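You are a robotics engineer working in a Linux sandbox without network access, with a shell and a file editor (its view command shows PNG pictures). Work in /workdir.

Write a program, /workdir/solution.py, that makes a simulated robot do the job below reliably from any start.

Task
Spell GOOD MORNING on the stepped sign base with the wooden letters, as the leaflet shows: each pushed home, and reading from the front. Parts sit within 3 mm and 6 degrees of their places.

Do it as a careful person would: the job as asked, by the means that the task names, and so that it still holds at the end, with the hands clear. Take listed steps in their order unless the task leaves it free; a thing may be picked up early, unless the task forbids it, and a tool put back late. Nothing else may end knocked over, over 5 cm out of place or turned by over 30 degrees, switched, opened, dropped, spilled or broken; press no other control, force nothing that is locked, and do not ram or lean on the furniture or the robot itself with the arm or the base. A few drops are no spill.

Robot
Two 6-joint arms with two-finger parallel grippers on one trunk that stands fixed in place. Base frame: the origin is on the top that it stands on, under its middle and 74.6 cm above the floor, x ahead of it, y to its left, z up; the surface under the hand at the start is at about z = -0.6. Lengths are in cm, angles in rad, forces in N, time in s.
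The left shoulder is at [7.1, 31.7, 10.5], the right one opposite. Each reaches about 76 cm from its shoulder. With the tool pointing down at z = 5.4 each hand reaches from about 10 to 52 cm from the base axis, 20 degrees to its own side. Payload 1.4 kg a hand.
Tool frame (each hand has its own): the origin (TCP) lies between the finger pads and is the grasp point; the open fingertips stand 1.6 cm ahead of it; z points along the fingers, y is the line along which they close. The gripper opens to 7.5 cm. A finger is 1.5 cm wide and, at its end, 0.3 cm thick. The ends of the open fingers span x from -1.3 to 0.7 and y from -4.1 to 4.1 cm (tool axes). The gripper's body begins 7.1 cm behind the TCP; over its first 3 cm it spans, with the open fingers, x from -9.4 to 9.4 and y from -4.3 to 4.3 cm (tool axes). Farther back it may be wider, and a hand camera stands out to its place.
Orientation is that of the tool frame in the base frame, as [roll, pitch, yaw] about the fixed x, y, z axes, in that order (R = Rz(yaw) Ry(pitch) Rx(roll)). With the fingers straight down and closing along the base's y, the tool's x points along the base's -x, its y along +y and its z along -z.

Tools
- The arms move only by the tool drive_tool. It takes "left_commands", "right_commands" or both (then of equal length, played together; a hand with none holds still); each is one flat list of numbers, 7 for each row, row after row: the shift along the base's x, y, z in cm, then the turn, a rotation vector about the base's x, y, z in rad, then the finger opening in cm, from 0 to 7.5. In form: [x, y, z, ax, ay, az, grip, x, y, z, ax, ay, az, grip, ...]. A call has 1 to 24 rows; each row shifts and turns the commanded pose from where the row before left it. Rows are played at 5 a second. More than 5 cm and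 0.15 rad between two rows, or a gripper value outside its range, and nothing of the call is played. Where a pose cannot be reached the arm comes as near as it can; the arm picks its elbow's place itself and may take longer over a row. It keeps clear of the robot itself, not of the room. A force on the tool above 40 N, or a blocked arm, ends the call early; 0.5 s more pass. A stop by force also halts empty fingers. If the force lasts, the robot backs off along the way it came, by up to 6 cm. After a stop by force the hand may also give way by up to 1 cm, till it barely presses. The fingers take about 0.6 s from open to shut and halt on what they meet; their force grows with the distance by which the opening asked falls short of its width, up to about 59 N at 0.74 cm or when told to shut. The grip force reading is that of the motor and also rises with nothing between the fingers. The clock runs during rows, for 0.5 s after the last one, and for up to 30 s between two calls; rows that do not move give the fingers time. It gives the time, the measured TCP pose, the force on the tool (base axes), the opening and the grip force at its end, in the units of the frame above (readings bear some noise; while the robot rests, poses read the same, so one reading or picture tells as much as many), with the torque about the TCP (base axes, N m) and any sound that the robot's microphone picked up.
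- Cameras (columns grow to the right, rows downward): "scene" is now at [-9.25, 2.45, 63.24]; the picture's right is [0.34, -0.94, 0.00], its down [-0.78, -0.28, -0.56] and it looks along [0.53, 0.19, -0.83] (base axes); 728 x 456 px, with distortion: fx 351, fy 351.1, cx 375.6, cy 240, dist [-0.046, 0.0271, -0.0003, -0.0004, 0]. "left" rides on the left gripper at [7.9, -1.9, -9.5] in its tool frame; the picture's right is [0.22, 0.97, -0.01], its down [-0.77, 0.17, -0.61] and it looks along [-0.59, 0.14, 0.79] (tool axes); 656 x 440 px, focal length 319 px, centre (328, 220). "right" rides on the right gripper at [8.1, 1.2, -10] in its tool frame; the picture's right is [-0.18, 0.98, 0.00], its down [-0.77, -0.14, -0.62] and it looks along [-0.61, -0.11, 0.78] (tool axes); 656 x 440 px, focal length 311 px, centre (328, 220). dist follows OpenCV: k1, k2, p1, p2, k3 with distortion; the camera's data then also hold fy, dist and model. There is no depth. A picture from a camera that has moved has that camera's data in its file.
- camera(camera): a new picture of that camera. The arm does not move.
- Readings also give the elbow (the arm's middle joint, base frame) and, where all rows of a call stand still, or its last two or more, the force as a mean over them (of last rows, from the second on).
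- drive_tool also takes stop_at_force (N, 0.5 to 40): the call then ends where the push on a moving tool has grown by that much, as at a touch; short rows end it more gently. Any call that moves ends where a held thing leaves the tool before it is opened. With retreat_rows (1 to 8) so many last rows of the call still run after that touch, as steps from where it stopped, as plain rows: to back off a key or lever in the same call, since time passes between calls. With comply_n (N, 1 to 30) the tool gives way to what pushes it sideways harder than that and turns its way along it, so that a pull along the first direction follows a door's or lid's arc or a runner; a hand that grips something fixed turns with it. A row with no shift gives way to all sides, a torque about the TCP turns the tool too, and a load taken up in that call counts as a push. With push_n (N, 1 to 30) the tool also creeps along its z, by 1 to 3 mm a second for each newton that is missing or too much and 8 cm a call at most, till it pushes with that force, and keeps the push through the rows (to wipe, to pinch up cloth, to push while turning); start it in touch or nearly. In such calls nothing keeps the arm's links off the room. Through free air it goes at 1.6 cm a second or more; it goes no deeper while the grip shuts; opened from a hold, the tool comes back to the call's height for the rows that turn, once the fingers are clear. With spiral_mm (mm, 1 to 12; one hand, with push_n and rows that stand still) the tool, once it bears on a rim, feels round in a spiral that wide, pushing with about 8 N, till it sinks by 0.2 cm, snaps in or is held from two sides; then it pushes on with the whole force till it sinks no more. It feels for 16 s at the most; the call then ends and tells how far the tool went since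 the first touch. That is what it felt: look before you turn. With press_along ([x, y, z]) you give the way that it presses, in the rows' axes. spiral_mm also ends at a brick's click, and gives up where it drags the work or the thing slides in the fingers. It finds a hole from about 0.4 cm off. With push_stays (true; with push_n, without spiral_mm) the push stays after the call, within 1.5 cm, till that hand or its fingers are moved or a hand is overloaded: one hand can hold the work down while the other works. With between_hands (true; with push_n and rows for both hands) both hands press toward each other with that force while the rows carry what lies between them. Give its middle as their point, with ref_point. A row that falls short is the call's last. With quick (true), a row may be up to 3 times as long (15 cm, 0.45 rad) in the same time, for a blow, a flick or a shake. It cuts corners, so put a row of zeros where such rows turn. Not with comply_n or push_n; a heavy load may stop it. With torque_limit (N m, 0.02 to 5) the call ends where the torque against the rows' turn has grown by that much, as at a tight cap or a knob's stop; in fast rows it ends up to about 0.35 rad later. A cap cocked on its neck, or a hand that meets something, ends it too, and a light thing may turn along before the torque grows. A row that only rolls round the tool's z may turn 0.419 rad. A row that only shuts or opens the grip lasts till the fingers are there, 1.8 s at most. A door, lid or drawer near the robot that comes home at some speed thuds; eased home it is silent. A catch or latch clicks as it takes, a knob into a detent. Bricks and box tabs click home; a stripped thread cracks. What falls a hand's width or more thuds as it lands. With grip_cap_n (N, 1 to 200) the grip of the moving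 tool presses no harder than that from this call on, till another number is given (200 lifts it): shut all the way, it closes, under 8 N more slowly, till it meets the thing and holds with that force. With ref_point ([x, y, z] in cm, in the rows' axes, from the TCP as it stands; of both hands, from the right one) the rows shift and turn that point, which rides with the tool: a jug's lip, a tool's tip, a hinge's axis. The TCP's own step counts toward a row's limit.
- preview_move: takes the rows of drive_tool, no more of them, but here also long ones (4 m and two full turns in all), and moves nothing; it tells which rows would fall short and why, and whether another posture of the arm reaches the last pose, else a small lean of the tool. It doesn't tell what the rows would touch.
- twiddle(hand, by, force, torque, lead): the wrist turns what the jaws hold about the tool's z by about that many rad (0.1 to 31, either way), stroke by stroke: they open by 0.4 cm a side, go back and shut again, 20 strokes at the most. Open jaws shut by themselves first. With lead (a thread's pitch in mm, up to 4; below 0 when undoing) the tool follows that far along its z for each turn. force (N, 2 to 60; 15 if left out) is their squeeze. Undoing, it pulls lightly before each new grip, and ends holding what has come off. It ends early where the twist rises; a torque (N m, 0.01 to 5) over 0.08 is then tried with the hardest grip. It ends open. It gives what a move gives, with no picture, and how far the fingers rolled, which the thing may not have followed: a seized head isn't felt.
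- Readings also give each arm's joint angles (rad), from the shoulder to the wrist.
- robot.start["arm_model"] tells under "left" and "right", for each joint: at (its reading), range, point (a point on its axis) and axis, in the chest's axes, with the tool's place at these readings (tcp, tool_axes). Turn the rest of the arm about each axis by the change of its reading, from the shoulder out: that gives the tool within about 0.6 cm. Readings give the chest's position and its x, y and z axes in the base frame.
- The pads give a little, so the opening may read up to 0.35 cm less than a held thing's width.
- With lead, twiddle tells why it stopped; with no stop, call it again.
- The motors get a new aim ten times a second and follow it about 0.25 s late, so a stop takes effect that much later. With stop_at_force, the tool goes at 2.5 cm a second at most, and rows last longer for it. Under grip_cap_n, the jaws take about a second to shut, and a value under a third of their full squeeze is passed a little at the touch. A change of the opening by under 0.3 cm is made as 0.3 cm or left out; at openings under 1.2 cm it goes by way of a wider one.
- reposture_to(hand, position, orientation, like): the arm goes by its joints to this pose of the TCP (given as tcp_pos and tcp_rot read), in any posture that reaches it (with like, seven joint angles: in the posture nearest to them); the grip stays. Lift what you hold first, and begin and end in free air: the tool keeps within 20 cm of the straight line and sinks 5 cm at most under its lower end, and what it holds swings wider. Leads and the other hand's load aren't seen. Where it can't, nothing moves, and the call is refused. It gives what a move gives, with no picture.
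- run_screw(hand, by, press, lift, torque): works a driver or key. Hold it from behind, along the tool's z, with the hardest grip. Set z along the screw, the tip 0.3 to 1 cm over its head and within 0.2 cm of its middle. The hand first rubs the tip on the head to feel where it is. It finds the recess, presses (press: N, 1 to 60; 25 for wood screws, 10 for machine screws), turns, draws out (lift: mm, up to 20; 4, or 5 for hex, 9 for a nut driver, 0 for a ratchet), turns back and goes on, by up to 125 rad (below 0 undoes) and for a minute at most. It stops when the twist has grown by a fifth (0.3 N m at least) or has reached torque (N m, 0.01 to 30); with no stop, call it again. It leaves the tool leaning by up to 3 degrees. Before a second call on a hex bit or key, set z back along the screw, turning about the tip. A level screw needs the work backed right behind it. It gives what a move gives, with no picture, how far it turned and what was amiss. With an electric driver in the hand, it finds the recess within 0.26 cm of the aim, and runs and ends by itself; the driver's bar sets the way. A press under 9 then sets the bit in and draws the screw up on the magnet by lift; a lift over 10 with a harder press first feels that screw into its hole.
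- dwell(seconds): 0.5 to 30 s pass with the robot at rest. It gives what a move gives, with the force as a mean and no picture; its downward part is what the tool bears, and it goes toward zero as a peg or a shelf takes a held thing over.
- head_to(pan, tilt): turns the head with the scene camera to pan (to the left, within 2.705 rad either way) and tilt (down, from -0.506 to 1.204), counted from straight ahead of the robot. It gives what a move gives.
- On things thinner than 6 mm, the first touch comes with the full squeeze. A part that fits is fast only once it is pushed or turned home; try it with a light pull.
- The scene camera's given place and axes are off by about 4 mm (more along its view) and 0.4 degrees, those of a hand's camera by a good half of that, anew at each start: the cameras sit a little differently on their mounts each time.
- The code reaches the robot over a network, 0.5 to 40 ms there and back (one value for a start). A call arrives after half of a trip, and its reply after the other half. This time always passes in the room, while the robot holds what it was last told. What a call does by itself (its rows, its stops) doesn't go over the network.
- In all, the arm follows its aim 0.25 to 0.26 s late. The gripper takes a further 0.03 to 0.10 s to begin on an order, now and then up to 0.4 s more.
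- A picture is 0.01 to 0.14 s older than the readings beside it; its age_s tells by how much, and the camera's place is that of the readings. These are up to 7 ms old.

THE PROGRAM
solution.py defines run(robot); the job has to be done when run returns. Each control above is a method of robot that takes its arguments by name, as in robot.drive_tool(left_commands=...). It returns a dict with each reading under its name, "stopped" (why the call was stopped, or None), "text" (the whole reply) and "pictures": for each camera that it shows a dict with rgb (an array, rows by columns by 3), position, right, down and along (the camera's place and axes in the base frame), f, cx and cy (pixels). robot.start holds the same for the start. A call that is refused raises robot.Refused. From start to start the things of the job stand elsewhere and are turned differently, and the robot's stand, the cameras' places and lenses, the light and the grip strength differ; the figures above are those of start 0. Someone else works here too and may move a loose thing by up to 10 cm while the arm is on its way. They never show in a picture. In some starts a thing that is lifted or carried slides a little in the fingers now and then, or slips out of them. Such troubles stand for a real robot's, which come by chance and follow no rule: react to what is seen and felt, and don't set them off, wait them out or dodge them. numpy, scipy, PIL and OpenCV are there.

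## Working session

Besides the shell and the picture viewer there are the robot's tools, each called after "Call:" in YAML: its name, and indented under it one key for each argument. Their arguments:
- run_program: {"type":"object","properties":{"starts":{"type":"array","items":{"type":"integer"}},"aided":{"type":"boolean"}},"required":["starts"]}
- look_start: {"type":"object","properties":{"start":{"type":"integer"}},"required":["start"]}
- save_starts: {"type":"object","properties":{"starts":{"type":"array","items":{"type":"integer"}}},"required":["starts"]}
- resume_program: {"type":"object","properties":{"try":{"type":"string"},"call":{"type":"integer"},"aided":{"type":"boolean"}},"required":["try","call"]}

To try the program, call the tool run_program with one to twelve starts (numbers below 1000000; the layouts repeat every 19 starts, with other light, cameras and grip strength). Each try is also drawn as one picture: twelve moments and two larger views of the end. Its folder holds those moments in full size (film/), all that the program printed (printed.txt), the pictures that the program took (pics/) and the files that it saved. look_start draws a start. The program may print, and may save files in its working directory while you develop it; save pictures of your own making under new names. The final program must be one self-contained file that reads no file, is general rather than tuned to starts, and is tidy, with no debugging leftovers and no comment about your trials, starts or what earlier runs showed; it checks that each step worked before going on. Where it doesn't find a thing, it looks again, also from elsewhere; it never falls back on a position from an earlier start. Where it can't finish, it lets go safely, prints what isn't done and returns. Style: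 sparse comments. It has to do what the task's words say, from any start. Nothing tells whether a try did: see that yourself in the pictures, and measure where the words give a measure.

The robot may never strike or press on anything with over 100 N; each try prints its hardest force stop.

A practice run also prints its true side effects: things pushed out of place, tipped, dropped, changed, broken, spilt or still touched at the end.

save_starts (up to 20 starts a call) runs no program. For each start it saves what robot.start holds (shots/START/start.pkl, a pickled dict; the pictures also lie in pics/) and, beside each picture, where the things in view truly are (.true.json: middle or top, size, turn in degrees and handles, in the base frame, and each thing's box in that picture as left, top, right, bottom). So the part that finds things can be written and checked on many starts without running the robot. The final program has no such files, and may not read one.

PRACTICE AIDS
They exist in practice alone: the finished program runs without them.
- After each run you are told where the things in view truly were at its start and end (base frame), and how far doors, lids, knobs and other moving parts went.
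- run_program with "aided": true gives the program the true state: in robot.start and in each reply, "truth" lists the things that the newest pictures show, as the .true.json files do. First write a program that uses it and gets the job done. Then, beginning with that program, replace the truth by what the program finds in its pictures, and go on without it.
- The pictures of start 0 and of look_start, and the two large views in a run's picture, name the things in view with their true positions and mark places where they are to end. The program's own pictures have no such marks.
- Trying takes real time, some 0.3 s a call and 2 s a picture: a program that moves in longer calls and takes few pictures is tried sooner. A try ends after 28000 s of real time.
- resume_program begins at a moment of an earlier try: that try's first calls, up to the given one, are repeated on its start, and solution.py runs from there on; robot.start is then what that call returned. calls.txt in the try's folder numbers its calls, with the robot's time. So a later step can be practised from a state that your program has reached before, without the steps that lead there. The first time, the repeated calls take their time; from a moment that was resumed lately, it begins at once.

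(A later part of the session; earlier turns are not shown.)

View /workdir/tmp/a.png

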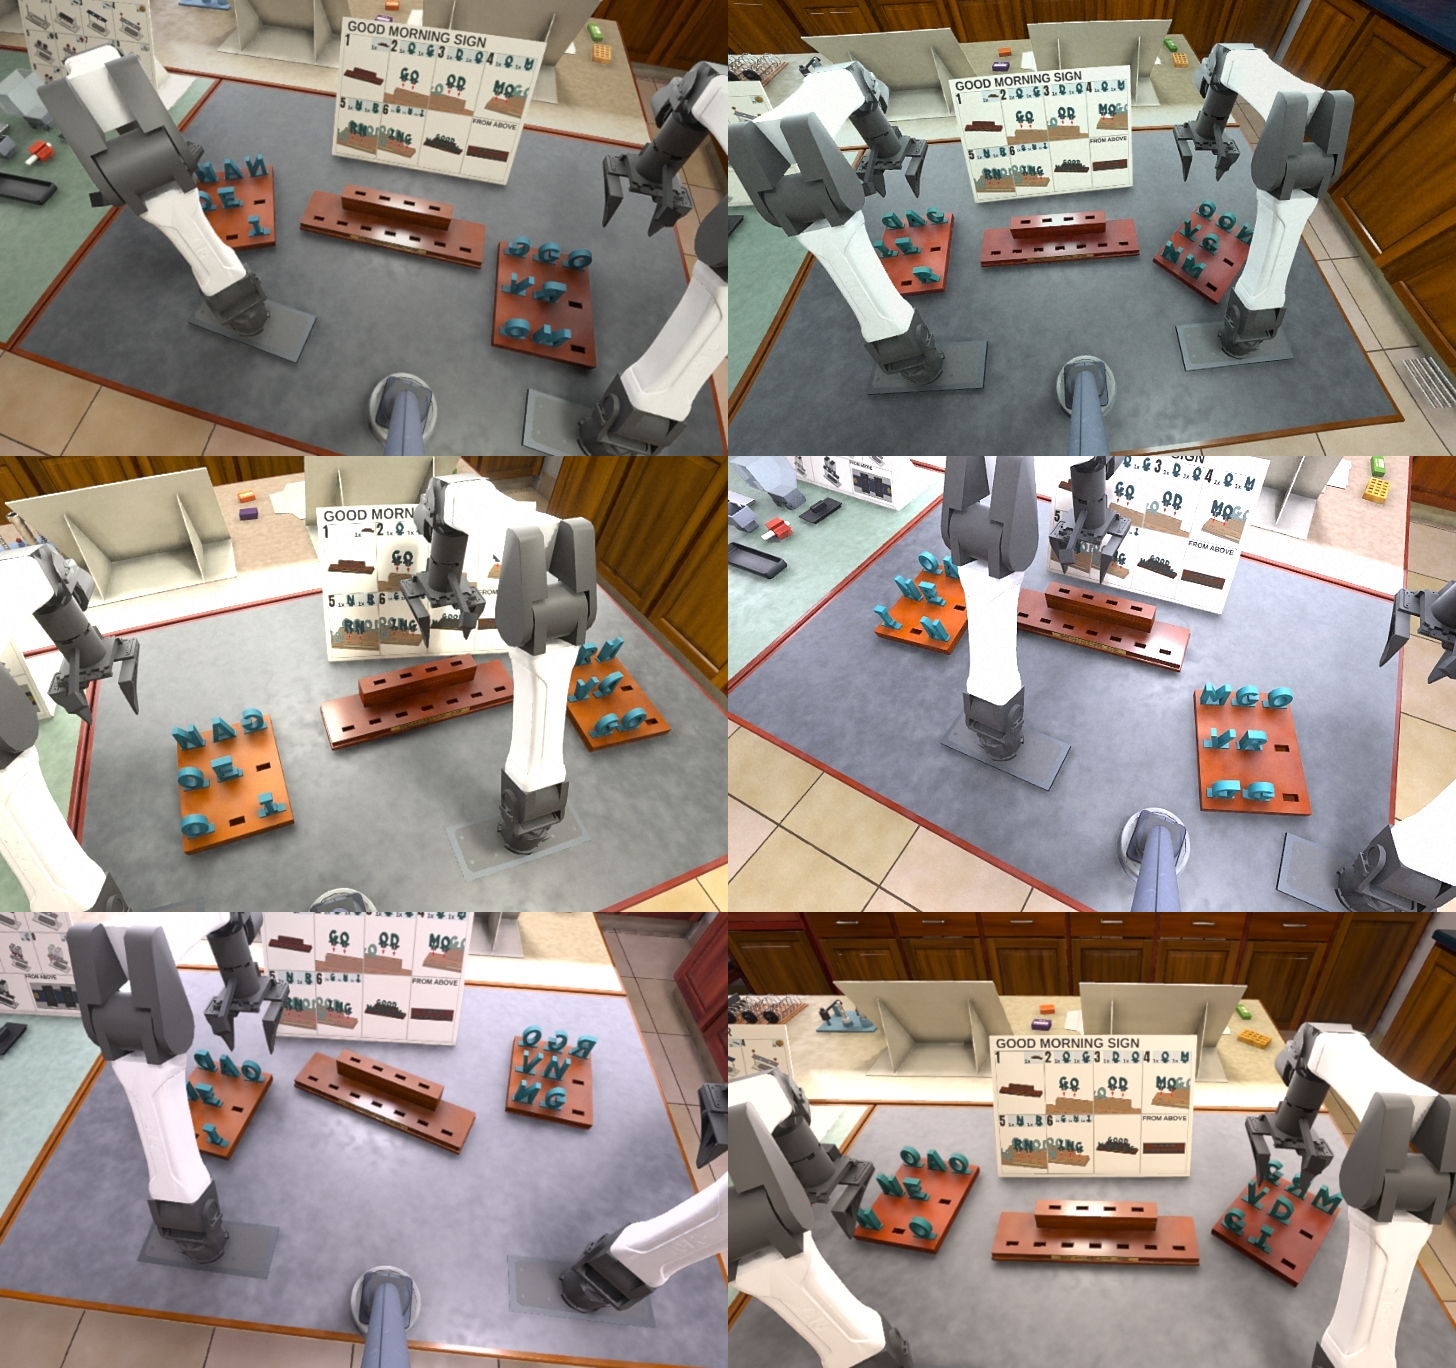

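View /workdir/tmp/b.png

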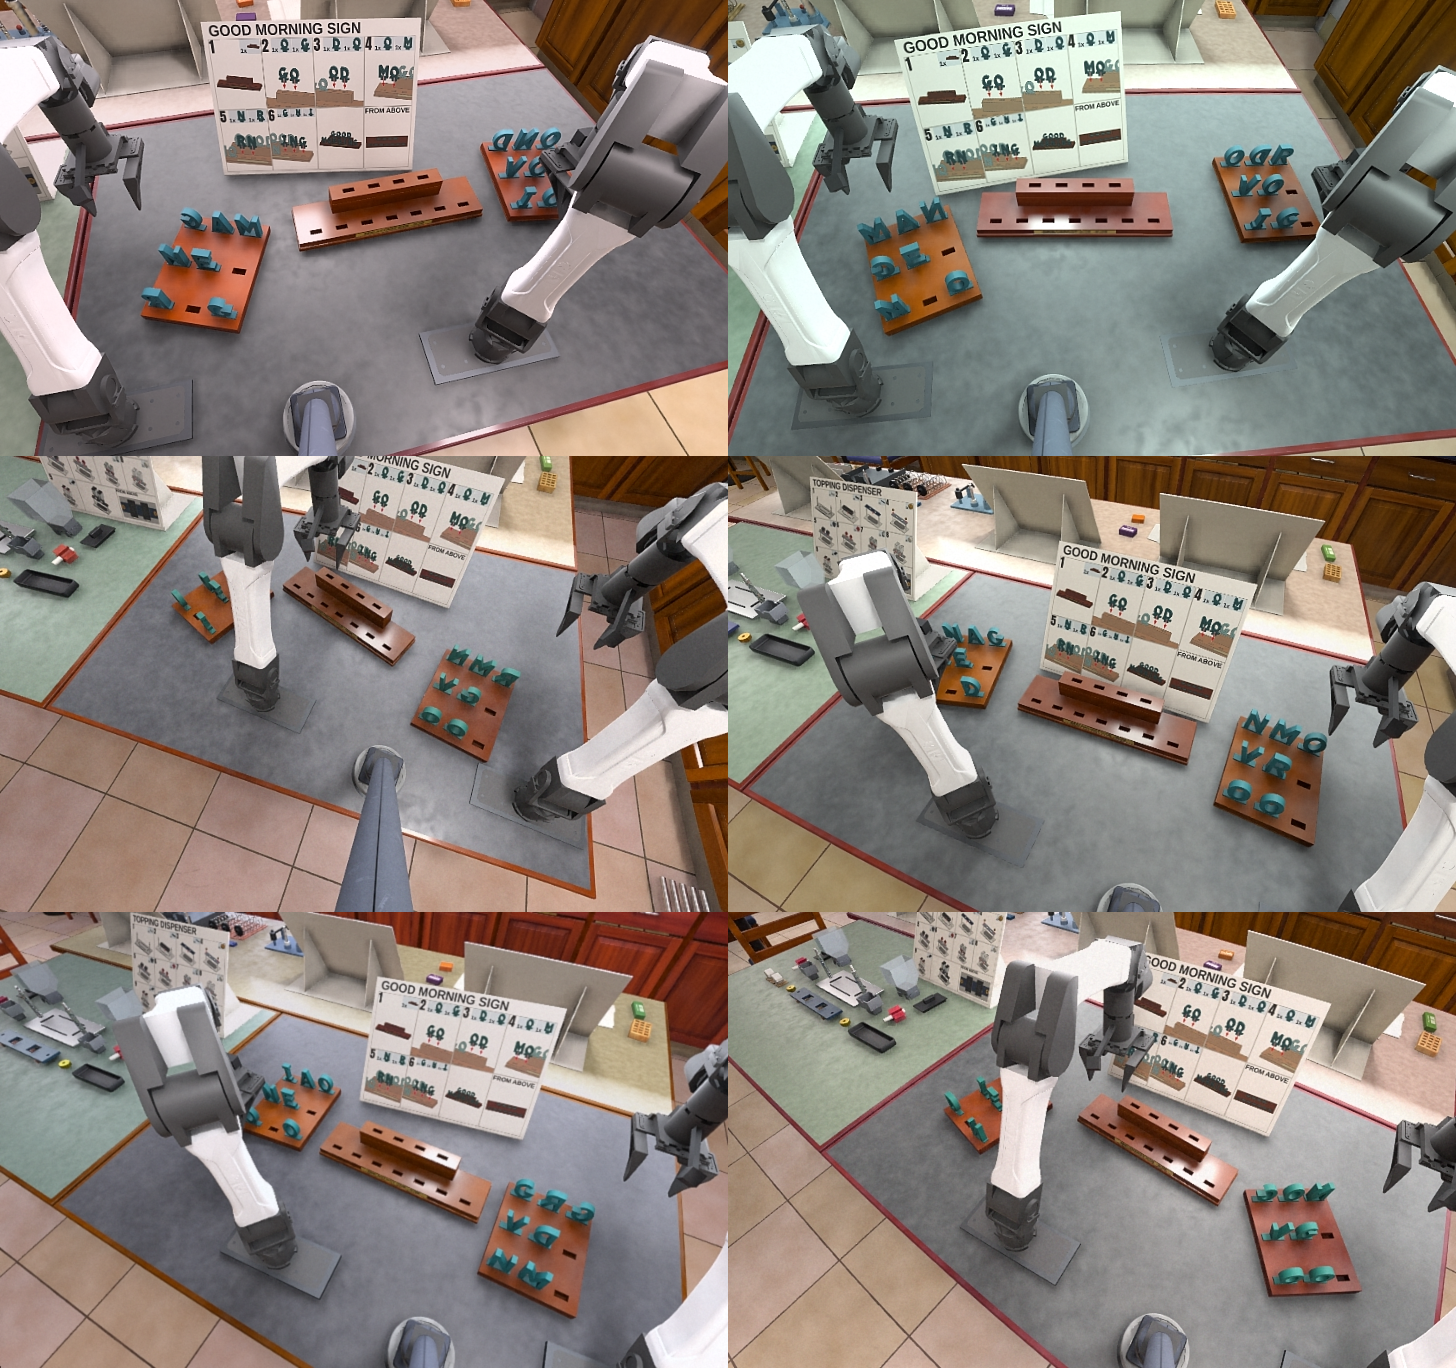

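```bash
cd /workdir; mkdir -p dev; cat > dev/base0.py <<'EOF'
import numpy as np, cv2, pickle, time
from scipy.spatial.transform import Rotation as Rot

def pose(R=None, p=(0,0,0)):
    T=np.eye(4)
    if R is not None: T[:3,:3]=R
    T[:3,3]=p
    return T
def rot(v): return cv2.Rodrigues(np.asarray(v,float))[0]
def rvec(R): return Rot.from_matrix(R).as_rotvec()
def inv(T):
    return pose(T[:3,:3].T,-T[:3,:3].T@T[:3,3])
J=[0,1,3,4,5,6]
class Kin:
    def __init__(s,start,side):
        m=start['arm_model'][side]
        c=np.array(start['chest position'])
        s.at=np.array(m['at'])[J]; s.lim=np.array(m['range'])[J]
        s.pt=np.array(m['point'])[J]+c; s.ax=np.array(m['axis'])[J]
        s.ax/=np.linalg.norm(s.ax,axis=1)[:,None]
        s.T0=pose(Rot.from_matrix(np.array(m['tool_axes']).T).as_matrix(),np.array(m['tcp'])+c)
    def fk(s,q,jac=False):
        T=np.eye(4); A=[];P=[]
        for i in range(6):
            A.append(T[:3,:3]@s.ax[i]); P.append(T[:3,:3]@s.pt[i]+T[:3,3])
            R=rot(s.ax[i]*(q[i]-s.at[i])); T=T@pose(R,s.pt[i]-R@s.pt[i])
        T=T@s.T0
        if not jac: return T
        A=np.array(A);P=np.array(P)
        return T,np.vstack([np.cross(A,T[:3,3]-P).T,A.T])
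    def ik(s,T,q):
        q=np.array(q,float)
        for _ in range(100):
            F,Jm=s.fk(q,True)
            e=np.r_[T[:3,3]-F[:3,3],20*rvec(T[:3,:3]@F[:3,:3].T)]
            if np.linalg.norm(e)<1e-3: break
            Jm[3:]*=20
            d=np.linalg.solve(Jm.T@Jm+0.5*np.eye(6),Jm.T@e)
            q=np.clip(q+d*min(1,0.3/np.abs(d).max()),s.lim[:,0],s.lim[:,1])
        return q,np.linalg.norm(e)
def tool_R(yaw,tilt=0,lean=0):
    return rot([0,0,yaw])@np.diag([-1.,1,-1])@rot([0,tilt,0])@rot([lean,0,0])
LOG=[]
class Arm:
    def __init__(s,robot,side):
        s.r=robot;s.side=side;s.k=Kin(robot.start,side);s.take(robot.start);s.cmd=s.T.copy();s.grip=7.5
    def take(s,o):
        s.o=o
        s.T=pose(Rot.from_euler('xyz',o[s.side+'_tcp_rot']).as_matrix(),o[s.side+'_tcp_pos'])
        s.q=np.array(o[s.side+'_joint angles'])[J]
    def play(s,Ts,**kw):
        for i in range(0,len(Ts),24):
            rows=[]
            for T in Ts[i:i+24]:
                rows+=list(T[:3,3]-s.cmd[:3,3])+list(rvec(T[:3,:3]@s.cmd[:3,:3].T))+[s.grip]; s.cmd=T.copy()
            o=s.r.drive_tool(**{s.side+'_commands':[float(v) for v in rows]},**kw)
            s.take(o)
            LOG.append(dict(kind='move',side=s.side,cmd=s.cmd.copy(),o={k:v for k,v in o.items() if k!='pictures'}))
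            if o['stopped']: print('STOP',o['stopped']); break
        return o
    def goq(s,q):
        q0,_=s.k.ik(s.cmd,s.q)
        n=1
        while True:
            Ts=[s.k.fk(q0+(q-q0)*(i/n)) for i in range(n+1)]
            if all(np.linalg.norm(a[:3,3]-b[:3,3])<4 and np.linalg.norm(rvec(a[:3,:3]@b[:3,:3].T))<0.13 for a,b in zip(Ts,Ts[1:])): break
            n+=1
        return s.play(Ts[1:])
    def go(s,T):
        q,e=s.k.ik(T,s.q)
        if e>0.1: print('ik err',e,q)
        return s.goq(q)
    def line(s,T,step=3,**kw):
        d=T[:3,3]-s.cmd[:3,3]; w=rvec(T[:3,:3]@s.cmd[:3,:3].T)
        n=int(max(np.linalg.norm(d)/step,np.linalg.norm(w)/0.12))+1
        return s.play([pose(rot(w*i/n)@s.cmd[:3,:3],s.cmd[:3,3]+d*i/n) for i in range(1,n+1)],**kw)
    def rep(s,tag=''):
        qc,_=s.k.ik(s.cmd,s.q)
        F=s.k.fk(s.q)
        print(tag,s.side,'t',s.o['time'],'pos',s.T[:3,3],'err',np.round(s.T[:3,3]-s.cmd[:3,3],2),'rot',np.round(np.degrees(rvec(s.T[:3,:3]@s.cmd[:3,:3].T)),1),'dq',np.round((s.q-qc)*1000),'fk',np.round(F[:3,3]-s.T[:3,3],2),'F',s.o[s.side+'_wrist_force'])
def snap(robot,cam,tag=''):
    o=robot.camera(camera=cam)
    LOG.append(dict(kind='pic',cam=cam,tag=tag,o=o))
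    return o
def dump(): pickle.dump(LOG,open('log.pkl','wb'))
def campose(p): return pose(Rot.from_matrix(np.array([p['right'],p['down'],p['along']]).T).as_matrix(),p['position'])
EOF
cat > dev/e1.py <<'EOF'
def run(robot):
    L=Arm(robot,'left');R=Arm(robot,'right')
    LOG.append(dict(kind='start',o=robot.start))
    o=R.line(R.cmd.copy()); print(o['text'],list(o.keys()),list(o['pictures'])); R.rep('zero')
    for d in [(0,0,1),(0,0,0),(1,0,0),(0.2,0,0),(0.2,0,0),(-0.2,0,0),(-0.2,0,0),(-0.2,0,0),(-0.2,0,0),(-0.2,0,0),(0,0.2,0),(0,0.2,0),(0,0.2,0),(0,0.2,0),(0,0.2,0),(0,-0.2,0),(0,-0.2,0),(0,-0.2,0),(0,-0.2,0),(0,-0.2,0),(0,0,-.3),(0,0,-.3),(0,0,-.3),(0,0,-.3),(0,0,-.3)]:
        T=R.cmd.copy();T[:3,3]+=d;R.line(T);R.rep(str(d))
    o=snap(robot,'right'); print(o['text'],list(o.keys()))
    for p,yaw,tilt in [((36,-22,16),0,-0.5),((30,-22,13),0,-0.7),((38,-22,12),0,-0.7),((45,-22,12),0,-0.7),((36,-22,12),1.57,0),((36,-22,12),-1.2,0),((34,-10,17),0.6,-0.4),((33,8,16),0.3,-0.6),((33,8,14),-0.9,0.3),((33,8,14),1.57,-0.4),((33,2,10),1.57,-0.2)]:
        R.go(pose(tool_R(yaw,tilt),p));R.rep();snap(robot,'right')
    R.go(pose(tool_R(0.6,-0.6),(30,-10,22)))
    L.go(pose(tool_R(0.9,-0.5),(25,58,20)))
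    L.go(pose(tool_R(0,-0.3),(25,25,14)));L.rep();snap(robot,'left')
    R.go(pose(tool_R(1.3,-1.0),(28,0,20)));R.rep();snap(robot,'right')
    L.go(pose(tool_R(-1.2,-0.1),(28,25,13)));L.rep();snap(robot,'right');snap(robot,'left')
    L.go(pose(tool_R(1.2,-0.1),(28,22,13)));L.rep();snap(robot,'right');snap(robot,'left')
    o=robot.head_to(pan=0.3,tilt=0.95); print(o['text'],list(o['pictures']))
    snap(robot,'scene')
    dump()
EOF
cat dev/base0.py dev/e1.py > solution.py
cd dev; python3 -c "
from base0 import *
st=pickle.load(open('../shots/0/start.pkl','rb'))
k=Kin(st,'right');q=k.at
print(k.fk(q))
for p,yaw,tilt in [((36,-22,16),0,-0.5),((30,-22,13),0,-0.7),((38,-22,12),0,-0.7),((45,-22,12),0,-0.7),((36,-22,12),1.57,0),((36,-22,12),-1.2,0),((34,-10,17),0.6,-0.4),((33,8,16),0.3,-0.6),((33,8,14),-0.9,0.3),((33,8,14),1.57,-0.4),((33,2,10),1.57,-0.2),((30,-10,22),.6,-.6),((28,0,20),1.3,-1)]:
    q,e=k.ik(pose(tool_R(yaw,tilt),p),q);print(p,q.round(2),round(e,2),tool_R(yaw,tilt)[:,2].round(2))
"
```

```text
[[-9.99438498e-01 -5.04326285e-04 -3.35027410e-02  3.98600000e+01]
 [-6.95340420e-04  9.99983570e-01  5.69004150e-03 -2.96500000e+01]
 [ 3.34993209e-02  5.71014234e-03 -9.99422428e-01  1.18300000e+01]
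 [ 0.00000000e+00  0.00000000e+00  0.00000000e+00  1.00000000e+00]]
(36, -22, 16) [ 0.3  -0.13  1.84  0.95  1.71  0.26] 0.0 [ 0.48  0.   -0.88]
(30, -22, 13) [ 0.45 -0.52  2.29  0.73  1.85  0.35] 0.0 [ 0.64  0.   -0.76]
(38, -22, 12) [ 0.31 -0.22  2.15  0.54  1.77  0.24] 0.0 [ 0.64  0.   -0.76]
(45, -22, 12) [0.25 0.04 1.92 0.5  1.73 0.19] 0.0 [ 0.64  0.   -0.76]
(36, -22, 12) [ 0.39  0.2   1.62  1.32  1.57 -1.18] 0.0 [ 0.  0. -1.]
(36, -22, 12) [0.12 0.17 1.65 1.31 1.57 1.32] 0.0 [ 0.  0. -1.]
(34, -10, 17) [0.62 0.08 1.57 1.09 1.58 0.02] 0.0 [ 0.32  0.22 -0.92]
(33, 8, 16) [1.04 0.47 1.14 1.05 1.96 0.64] 0.0 [ 0.54  0.17 -0.83]
(33, 8, 14) [0.76 0.77 0.78 1.54 1.27 1.66] 0.87 [-0.18  0.23 -0.96]
(33, 8, 14) [ 0.92  0.65  0.9   1.27  1.33 -0.61] 0.0 [ 0.    0.39 -0.92]
(33, 2, 10) [ 0.89  0.57  1.16  1.25  1.44 -0.67] 0.0 [ 0.    0.2  -0.98]
(30, -10, 22) [ 0.72 -0.18  1.67  1.05  1.64  0.1 ] 0.0 [ 0.47  0.32 -0.83]
(28, 0, 20) [ 0.78 -0.25  2.02  0.44  1.14 -0.3 ] 0.0 [ 0.23  0.81 -0.54]
```

Call:
run_program:
  starts: [0]
  aided: true

```text
start 0: the program ran to its end; ended at 62 s after 63 calls; force stops 0; side effects: none; picture: runs/002_start0/film.png
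truly, at the start (base frame, cm): wooden n letter middle [31.4, 39.5, 3.2], turned 92.0 degrees; wooden o letter middle [14.9, 38.8, 3.2], turned -85.0 degrees; wooden r letter middle [35.5, -22.2, 3.2], turned 99.0 degrees; wooden g letter middle [31.0, 50.7, 3.2], turned -95.0 degrees; wooden m letter middle [22.7, 50.4, 3.2], turned 92.0 degrees; wooden i letter middle [27.3, -22.6, 3.2], turned -87.0 degrees; wooden o letter middle [27.1, -17.0, 3.2], turned 93.0 degrees; wooden d letter middle [43.8, -21.9, 3.2], turned -87.0 degrees; wooden o letter middle [14.5, 50.1, 3.2], turned -89.0 degrees; wooden n letter middle [43.6, -16.2, 3.2], turned -85.0 degrees; wooden g letter middle [44.1, -27.5, 3.2], turned -94.0 degrees; letter block middle [35.6, -22.2, 0.3], turned -87.0 degrees; wooden v letter middle [35.3, -16.6, 3.2], turned -87.0 degrees; wooden e letter middle [23.0, 44.8, 3.2], turned -88.0 degrees; letter block middle [23.0, 44.8, 0.3], turned -88.0 degrees; wooden a letter middle [31.2, 45.1, 3.2], turned -88.0 degrees
truly, at the end (base frame, cm): wooden n letter middle [31.4, 39.5, 3.2], turned 92.0 degrees; wooden o letter middle [14.9, 38.8, 3.2], turned -85.0 degrees; wooden r letter middle [35.5, -22.2, 3.2], turned 99.0 degrees; wooden g letter middle [31.0, 50.7, 3.2], turned -95.0 degrees; wooden m letter middle [22.7, 50.4, 3.2], turned 92.0 degrees; wooden i letter middle [27.3, -22.6, 3.2], turned -87.0 degrees; wooden o letter middle [27.1, -17.0, 3.2], turned 93.0 degrees; wooden d letter middle [43.8, -21.9, 3.2], turned -87.0 degrees; wooden o letter middle [14.5, 50.1, 3.2], turned -89.0 degrees; wooden n letter middle [43.6, -16.2, 3.2], turned -85.0 degrees; wooden g letter middle [44.1, -27.5, 3.2], turned -94.0 degrees;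 stepped sign base middle [34.2, 13.0, 2.8], turned -93.0 degrees; wooden v letter middle [35.3, -16.6, 3.2], turned -87.0 degrees; wooden a letter middle [31.2, 45.1, 3.2], turned -88.0 degrees; wooden e letter middle [23.0, 44.8, 3.2], turned -88.0 degrees; letter block middle [23.0, 44.8, 0.3], turned -88.0 degrees
 26.4 pos [ 35.95 -22.22  12.01] err [-0.05 -0.22  0.01] rot [-0.2  0.1 -0.4] dq [-3. -1.  2.  2.  3.  3.] fk [-0.    0.03 -0.03] F [-4.0, -1.7, -2.7]
 right t 31.4 pos [ 36.09 -21.96  11.92] err [ 0.09  0.04 -0.08] rot [-0.1 -0.1  0.4] dq [ 1.  5. -2. -3.  2. -5.] fk [ 0.01 -0.04 -0.05] F [4.1, 2.1, 0.6]
 right t 34.9 pos [ 34.   -10.07  16.69] err [ 0.   -0.07 -0.31] rot [-0.4  0.7 -0.2] dq [-2. 11. -1.  6. -1.  1.] fk [-0.03 -0.01 -0.05] F [-3.6, -2.9, -4.9]
 right t 36.5 pos [33.02  7.83 15.91] err [ 0.02 -0.17 -0.09] rot [0.  0.2 0.1] dq [-5. -6. 12. -8. -5. -7.] fk [ 0.09 -0.03  0.01] F [1.0, -0.6, 0.9]
ik err 0.8668672755974665 [0.7573276  0.76817213 0.78162408 1.53589    1.27192776 1.66137704]
 right t 39.6 pos [33.43  8.45 14.05] err [-0.03  0.01  0.  ] rot [ 0.2 -0.6  0.3] dq [  2. -11.  19. -18.   4.  -5.] fk [ 0.03  0.01 -0.02] F [1.9, 2.4, 1.7]
 right t 44.2 pos [33.1   7.83 13.76] err [ 0.1  -0.17 -0.24] rot [-0.1  0.3 -0.2] dq [-6. -1. 11. -6. -4. -0.] fk [ 0.04 -0.01 -0.  ] F [4.6, 5.5, 2.3]
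 right t 45.1 pos [32.97  2.18  9.75] err [-0.03  0.18 -0.25] rot [ 0.1  0.2 -0. ] dq [ 2.  7.  1. -6. -2.  3.] fk [-0.01 -0.   -0.06] F [5.5, 7.0, 2.8]
 left t 52.3 pos [25.11 24.78 14.05] err [ 0.11 -0.22  0.05] rot [-0.3 -0.   0.1] dq [ 5.  6. -5. -2. -3.  8.] fk [ 0.02 -0.   -0.01] F [-1.4, 1.1, -2.5]
 right t 54.2 pos [28.13 -0.1  19.74] err [ 0.13 -0.1  -0.26] rot [-0.2  0.3 -0.3] dq [-6.  5.  5. -1. -2. -0.] fk [-0.   -0.02 -0.1 ] F [1.2, 0.0, 1.2]
 left t 56.7 pos [27.96 24.96 12.94] err [-0.04 -0.04 -0.06] rot [ 0.2 -0.3 -0. ] dq [ 4. -4.  7. -7.  3.  5.] fk [ 0.02 -0.   -0.02] F [2.6, 1.1, 0.2]
 left t 61.1 pos [27.95 21.89 12.97] err [-0.05 -0.11 -0.03] rot [ 0.   0.1 -0.4] dq [ 3.  3. -0. -1. -1. -4.] fk [ 0.04  0.03 -0.03] F [1.2, 0.4, 1.0]
time: 62.2
left_tcp_pos: [28.02, 21.93, 12.95]
left_tcp_rot: [-3.142, 0.098, -1.946]
left_wrist_force: [0.5, 0.8, -0.2]
left_moment: [-0.04, 0.01, 0.01]
left_opening: 7.51
left_grasp_force: 0.0
left_joint angles: [0.234, -0.138, 0.0, 1.922, 1.344, 1.667, 1.429]
left_elbow: [4.4, 30.4, 36.69]
right_tcp_pos: [28.13, -0.1, 19.73]
right_tcp_rot: [3.133, 0.995, -1.852]
right_wrist_force: [0.5, 0.8, 1.0]
right_moment: [0.04, 0.02, 0.01]
right_opening: 7.51
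right_grasp_force: 0.1
right_joint angles: [0.778, -0.244, 0.0, 2.023, 0.435, 1.14, -0.298]
right_elbow: [2.9, -33.1, 36.12]
chest position: [0.02, 0.0, 10.49]
chest axes: [[1.0, 0.0, 0.0], [0.0, 1.0, 0.0], [0.0, 0.0, 1.0]]
head pan, tilt: [0.302, 0.951] []
```

```bash
cd /workdir; ls runs/002_start0 runs/002_start0/pics; head -48 runs/002_start0/printed.txt | cut -c1-200 | tail -31; python3 -c "
import pickle,cv2,numpy as np
L=pickle.load(open('runs/002_start0/log.pkl','rb'))
P=[l['o']['pictures'][l['cam']]['rgb'][:,:,::-1] for l in L if l['kind']=='pic']
print(len(P))
cv2.imwrite('tmp/a.png',np.vstack([np.hstack(P[i:i+2]) for i in (1,3,5)]))
cv2.imwrite('tmp/b.png',np.vstack([np.hstack(P[i:i+2]) for i in (7,9,11)]))
cv2.imwrite('tmp/c.png',np.vstack([np.hstack([P[13],P[14]]),np.hstack([P[16],P[18][:440,:656]])]))
"
```

```text
runs/002_start0:
calls.txt
film
film.png
log.pkl
pics
printed.txt
solution.py

runs/002_start0/pics:
000_left.json
000_left.png
000_right.json
000_right.png
000_scene.json
000_scene.png
030_right.json
030_right.png
032_right.json
032_right.png
034_right.json
034_right.png
037_right.json
037_right.png
039_right.json
039_right.png
041_right.json
041_right.png
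044_right.json
044_right.png
046_right.json
046_right.png
049_right.json
049_right.png
051_right.json
051_right.png
054_right.json
054_right.png
056_right.json
056_right.png
061_left.json
061_left.png
063_right.json
063_right.png
066_right.json
066_right.png
067_left.json
067_left.png
069_right.json
069_right.png
070_left.json
070_left.png
073_scene.json
073_scene.png
right_joint angles: [0.007, 0.466, 0.0, 1.279, 1.429, 1.566, 0.005]
right_elbow: [19.9, -29.92, 34.1]
right joints allow a turn about the tool's z of: [2.094, -2.094]
chest position: [0.02, 0.0, 10.49]
chest axes: [[1.0, 0.0, 0.0], [0.0, 1.0, 0.0], [0.0, 0.0, 1.0]]
head pan, tilt: [0.349, 0.977] ['stopped', 'text', 'time', 'left_tcp_pos', 'left_tcp_rot', 'left_wrist_force', 'left_mean force', 'left_moment', 'left_opening', 'left_grasp_force', 'left_joint angles'
zero right t 0.8 pos [ 39.85 -29.63  11.84] err [0.01 0.02 0.  ] rot [0.  0.  0.1] dq [-0.  1. -2.  1.  0. -2.] fk [ 0.02 -0.03  0.03] F [0.6, -1.1, 0.0]
(0, 0, 1) right t 1.5 pos [ 39.8  -29.68  12.81] err [-0.04 -0.03 -0.03] rot [ 0.  -0.1 -0. ] dq [-2. -3.  5. -4.  0. -2.] fk [ 0.01 -0.05  0.  ] F [-1.8, -0.4, -2.4]
(0, 0, 0) right t 2.2 pos [ 39.83 -29.67  12.79] err [-0.01 -0.02 -0.05] rot [ 0.  -0.1 -0. ] dq [-0. -3.  5. -6.  0. -2.] fk [0.03 0.01 0.01] F [-1.3, -0.3, 0.5]
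(1, 0, 0) right t 2.9 pos [ 40.82 -29.64  12.85] err [-0.02  0.01  0.01] rot [ 0.1 -0.3  0.1] dq [ 0. -7.  8. -8.  0. -1.] fk [ 0.02 -0.01  0.02] F [-4.9, 0.3, -2.2]
(0.2, 0, 0) right t 3.6 pos [ 41.04 -29.62  12.86] err [-0.    0.03  0.02] rot [ 0.1 -0.3  0.1] dq [ 0. -4.  4. -6.  0. -1.] fk [ 0.06 -0.03  0.01] F [-3.1, -0.4, -0.5]
(0.2, 0, 0) right t 4.3 pos [ 41.28 -29.63  12.93] err [0.04 0.02 0.09] rot [ 0.  -0.5  0.1] dq [ 0. -7.  5. -8.  0. -1.] fk [ 0.05 -0.02 -0.  ] F [1.3, 1.2, 1.6]
(-0.2, 0, 0) right t 5.0 pos [ 41.13 -29.62  12.81] err [ 0.09  0.03 -0.03] rot [ 0.  -0.1  0.1] dq [ 0.  3. -5. -1.  0. -1.] fk [ 0.05 -0.03  0.03] F [0.1, -0.5, 1.1]
(-0.2, 0, 0) right t 5.7 pos [ 40.81 -29.63  12.64] err [-0.03  0.02 -0.2 ] rot [0.1 0.5 0.1] dq [ 0.  9. -1.  3.  0. -1.] fk [-0.01 -0.02 -0.06] F [2.4, -0.1, 0.6]
(-0.2, 0, 0) right t 6.5 pos [ 40.58 -29.66  12.69] err [-0.06 -0.01 -0.15] rot [ 0.1  0.5 -0.1] dq [ 0.  7. -3.  4.  0. -1.] fk [ 0.05  0.   -0.  ] F [2.0, 0.1, 0.7]
(-0.2, 0, 0) right t 7.2 pos [ 40.43 -29.66  12.76] err [-0.01 -0.01 -0.08] rot [ 0.1  0.6 -0.1] dq [ 0. 10. -8.  9.  0. -1.] fk [-0.01  0.   -0.02] F [2.9, 0.6, 1.1]
(-0.2, 0, 0) right t 7.9 pos [ 40.27 -29.64  12.72] err [ 0.03  0.01 -0.12] rot [ 0.1  0.5 -0. ] dq [ -0.  12. -10.   8.   0.  -1.] fk [ 0.01 -0.02 -0.02] F [2.1, -0.3, 0.7]
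(0, 0.2, 0) right t 8.6 pos [ 40.17 -29.51  12.7 ] err [-0.07 -0.06 -0.14] rot [0.1 0.7 0.2] dq [-2. 10. -6.  9. -2. -5.] fk [ 0.02 -0.   -0.01] F [-3.3, 0.1, -1.9]
(0, 0.2, 0) right t 9.3 pos [ 40.22 -29.44  12.7 ] err [-0.02 -0.19 -0.14] rot [-0.   0.5  0.1] dq [-5. 10. -6.  6. -2. -7.] fk [ 0.04  0.01 -0.03] F [1.7, -0.2, 0.3]
(0, 0.2, 0) right t 10.0 pos [ 40.23 -29.14  12.73] err [-0.01 -0.09 -0.11] rot [-0.   0.5  0.1] dq [-3.  9. -5.  5. -1. -5.] fk [-0.   -0.02 -0.05] F [2.7, -0.8, 0.8]
(0, 0.2, 0) right t 10.7 pos [ 40.2  -28.99  12.72] err [-0.04 -0.14 -0.12] rot [-0.   0.5  0.1] dq [-3.  8. -5.  6. -1. -6.] fk [ 0.02  0.02 -0.01] F [1.2, -0.9, -0.5]
(0, 0.2, 0) right t 11.5 pos [ 40.21 -28.79  12.71] err [-0.03 -0.14 -0.13] rot [-0.   0.5  0.2] dq [-3.  8. -4.  5. -1. -6.] fk [ 0.01  0.04 -0.03] F [0.4, -0.1, -0.6]
(0, -0.2, 0) right t 12.2 pos [ 40.21 -28.88  12.71] err [-0.03 -0.03 -0.13] rot [-0.   0.4  0.1] dq [-1.  6. -2.  3. -1. -1.] fk [ 0.01 -0.   -0.01] F [1.7, -0.2, 0.9]
(0, -0.2, 0) right t 12.9 pos [ 40.21 -28.97  12.68] err [-0.03  0.08 -0.16] rot [ 0.1  0.5 -0.1] dq [ 2.  7. -3.  3. -1.  2.] fk [0.01 0.01 0.02] F [1.2, 0.5, 0.0]
(0, -0.2, 0) right t 13.6 pos [ 40.19 -29.16  12.69] err [-0.05  0.09 -0.15] rot [ 0.1  0.5 -0.1] dq [ 2.  7. -3.  3. -2.  2.] fk [0.04 0.01 0.01] F [1.4, 0.0, 0.2]
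(0, -0.2, 0) right t 14.3 pos [ 40.14 -29.35  12.67] err [-0.1   0.1  -0.17] rot [ 0.1  0.5 -0.1] dq [ 2.  5.  1.  4. -2.  4.] fk [0.   0.01 0.01] F [3.9, 1.4, 0.4]
(0, -0.2, 0) right t 15.0 pos [ 40.12 -29.55  12.66] err [-0.12  0.1  -0.18] rot [ 0.1  0.6 -0.1] dq [ 2.  5.  1.  4. -2.  4.] fk [0.03 0.02 0.02] F [-0.7, -0.3, -0.5]
(0, 0, -0.3) right t 15.7 pos [ 40.28 -29.58  12.53] err [ 0.04  0.07 -0.01] rot [ 0.1  0.3 -0.1] dq [ 2.  6. -8.  5.  0.  4.] fk [ 0.02  0.01 -0.01] F [3.0, -0.7, 0.9]
(0, 0, -0.3) right t 16.4 pos [ 40.25 -29.59  12.16] err [ 0.01  0.06 -0.08] rot [ 0.1  0.4 -0.1] dq [-0.  8. -7.  6.  0.  3.] fk [ 0.02 -0.05  0.  ] F [2.9, -0.1, 0.6]
(0, 0, -0.3) right t 17.2 pos [ 40.21 -29.48  11.79] err [-0.03  0.17 -0.15] rot [ 0.1  0.4 -0.1] dq [ 5.  7. -3.  2. -2.  4.] fk [ 0.04  0.05 -0.  ] F [7.5, -0.5, 2.3]
(0, 0, -0.3) right t 17.9 pos [ 40.21 -29.62  11.47] err [-0.03  0.03 -0.17] rot [ 0.1  0.6 -0.2] dq [-0.  8. -4.  5.  0.  3.] fk [ 0.02 -0.02  0.03] F [2.5, 0.0, 1.5]
19
```

View /workdir/tmp/a.png

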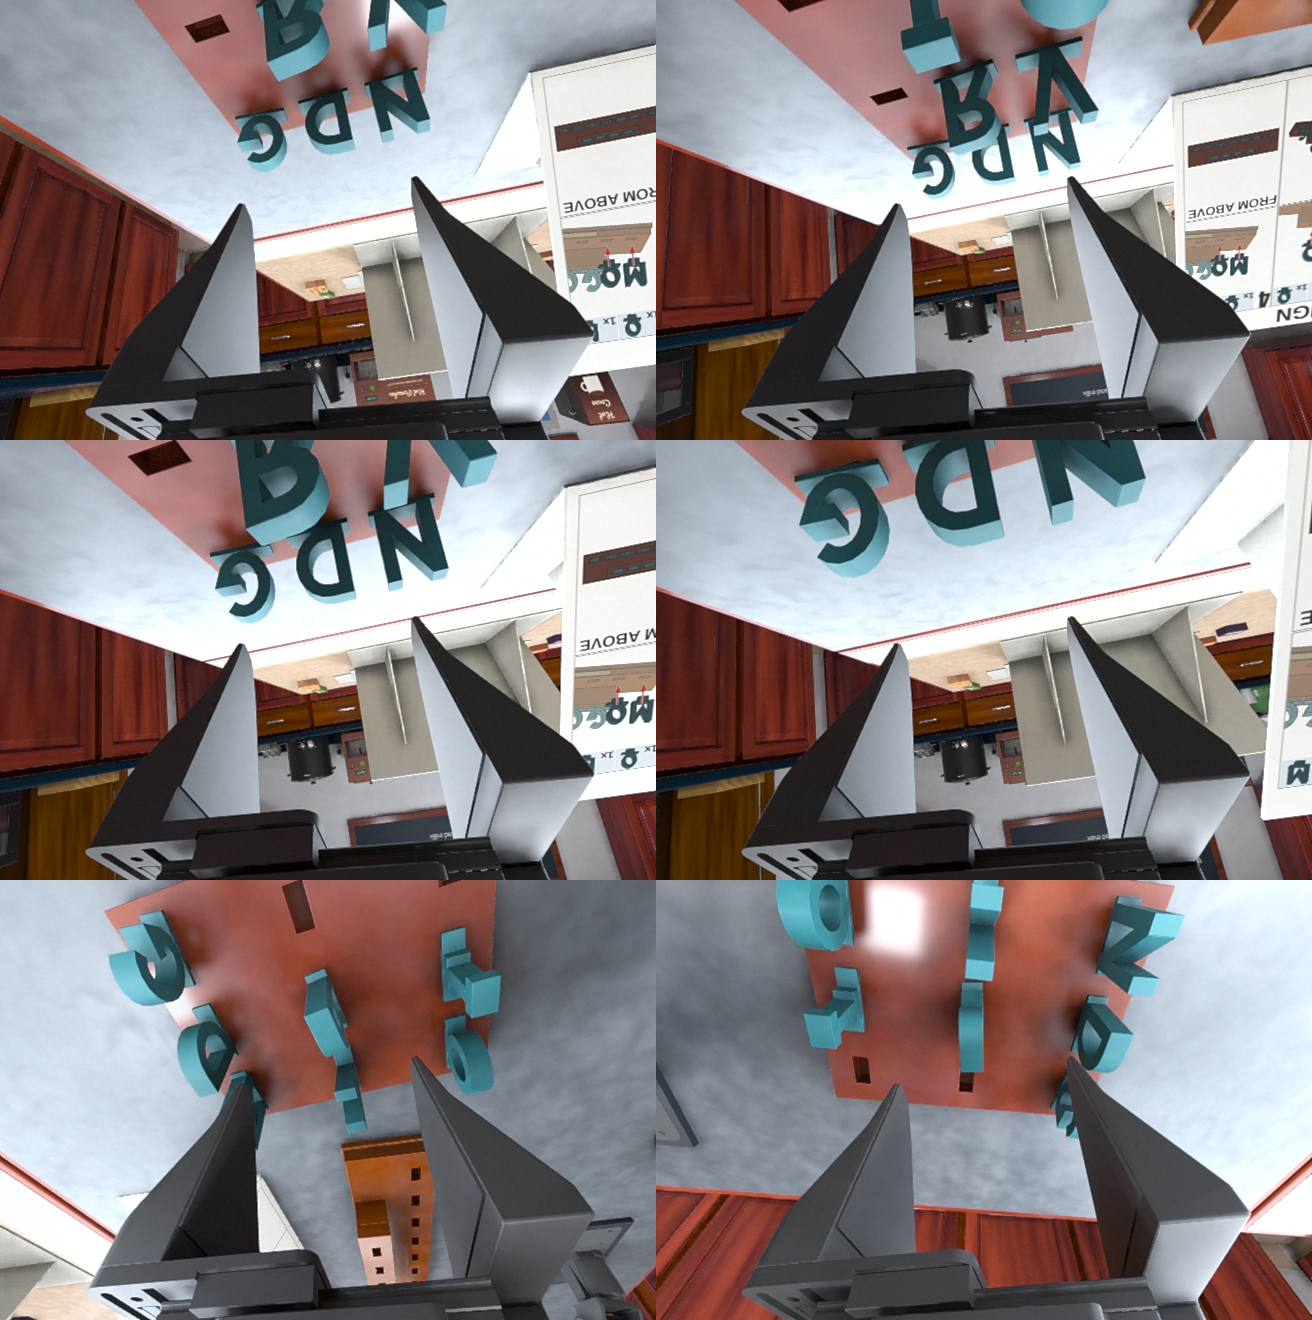

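View /workdir/tmp/b.png

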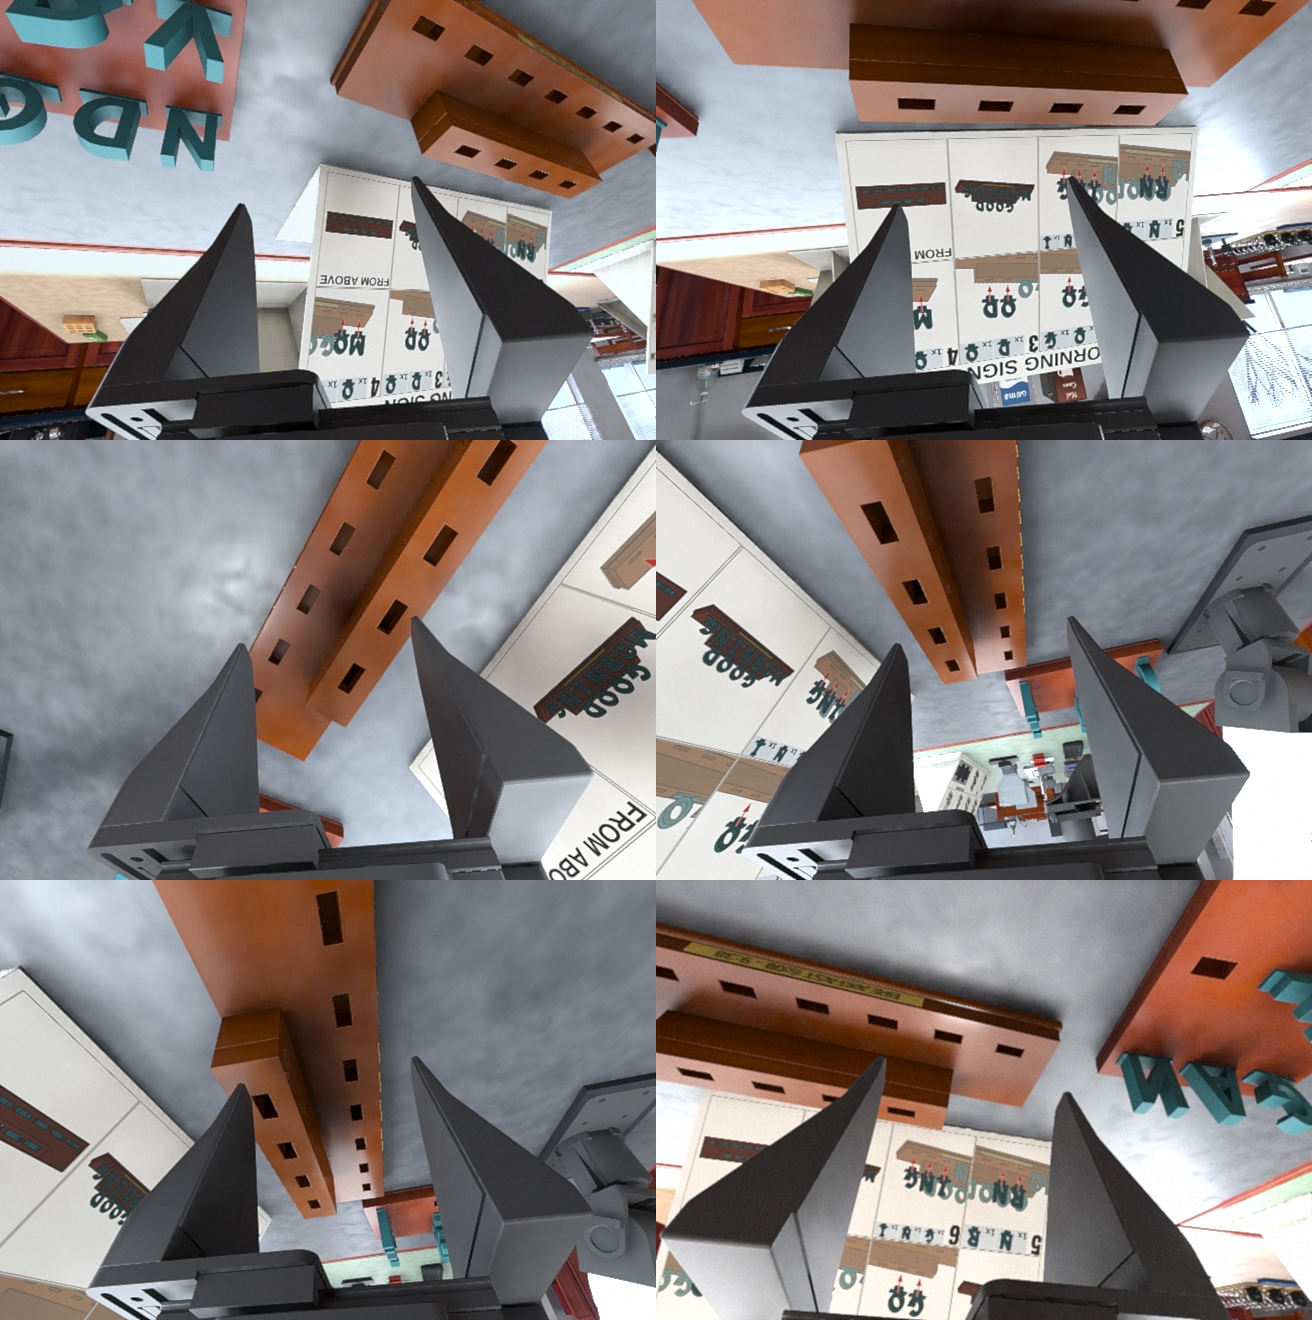

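View /workdir/tmp/c.png

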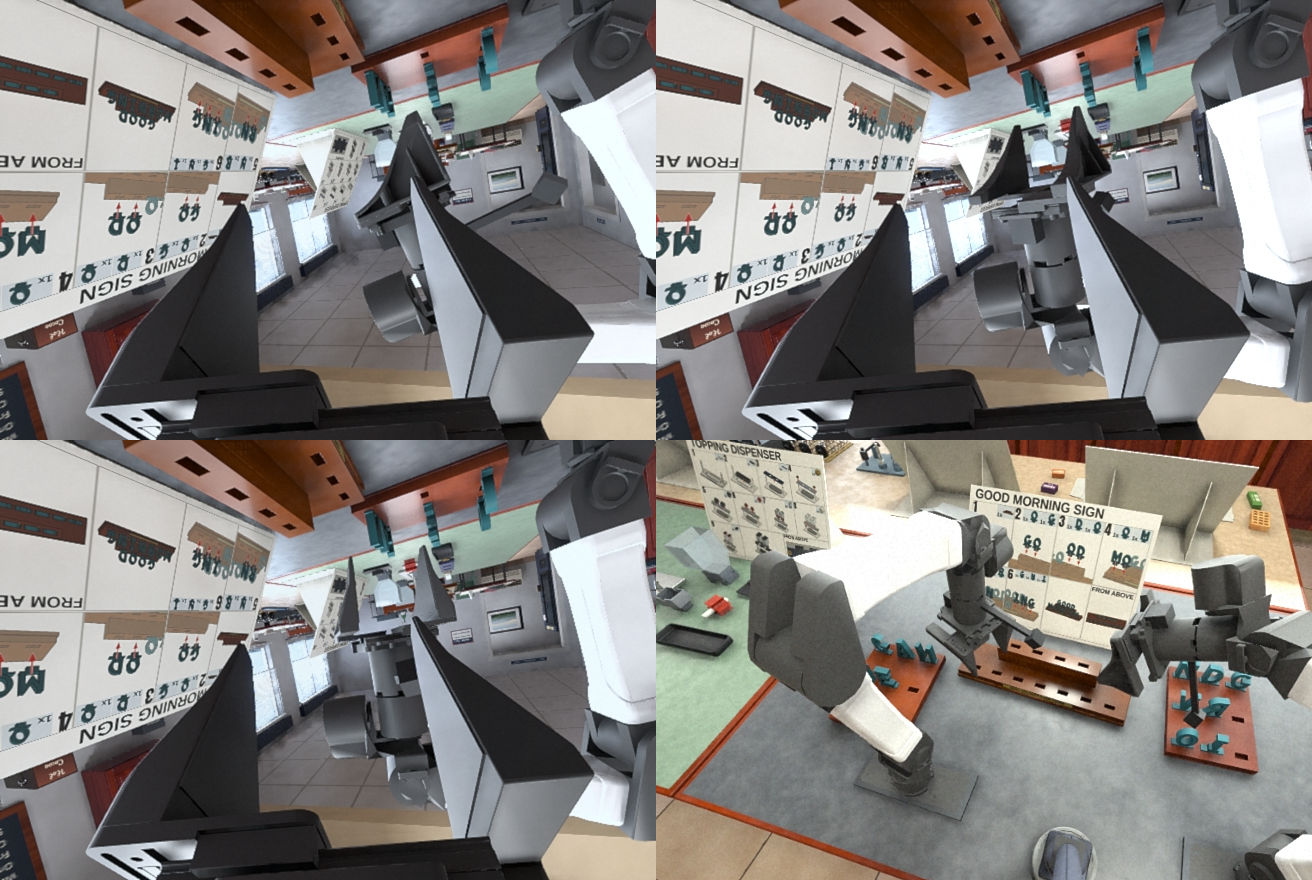

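```bash
cd /workdir
cd dev; python3 -c "
from base0 import *
L=pickle.load(open('../runs/002_start0/log.pkl','rb'))
P=[l for l in L if l['kind']=='pic']
out=[]
for i in (13,14,16):
    o=P[i]['o'];p=o['pictures']['right'];C=inv(campose(p))
    T=pose(Rot.from_euler('xyz',o['left_tcp_rot']).as_matrix(),o['left_tcp_pos'])
    k=3
    im=cv2.resize(p['rgb'][:,:,::-1],None,fx=k,fy=k,interpolation=cv2.INTER_CUBIC)
    im=(255*(im/255.)**0.6).astype(np.uint8)
    def pr(x):
        c=(C@T@np.r_[x,1]);return tuple((k*np.array([p['f']*c[0]/c[2]+p['cx'],p['f']*c[1]/c[2]+p['cy']])).astype(int))
    q=[(-9.4,-4.3,-7.1),(9.4,-4.3,-7.1),(9.4,4.3,-7.1),(-9.4,4.3,-7.1)]
    for a in range(4): cv2.line(im,pr(q[a]),pr(q[(a+1)%4]),(0,0,255),1)
    for y in (-3.75,3.75): cv2.line(im,pr((0,y,0)),pr((0,y,1.6)),(0,255,0),1)
    out.append(im[90*k:300*k,290*k:450*k+60][::-1,::-1])
cv2.imwrite('../tmp/a.png',np.hstack(out))
print([t for t in P[8]['o']['truth'] if 'wood' not in t['name']])
"
```

```text
Traceback (most recent call last):
  File "<string>", line 8, in <module>
    T=pose(Rot.from_euler('xyz',o['left_tcp_rot']).as_matrix(),o['left_tcp_pos'])
                                ~^^^^^^^^^^^^^^^^
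KeyError: 'left_tcp_rot'
```

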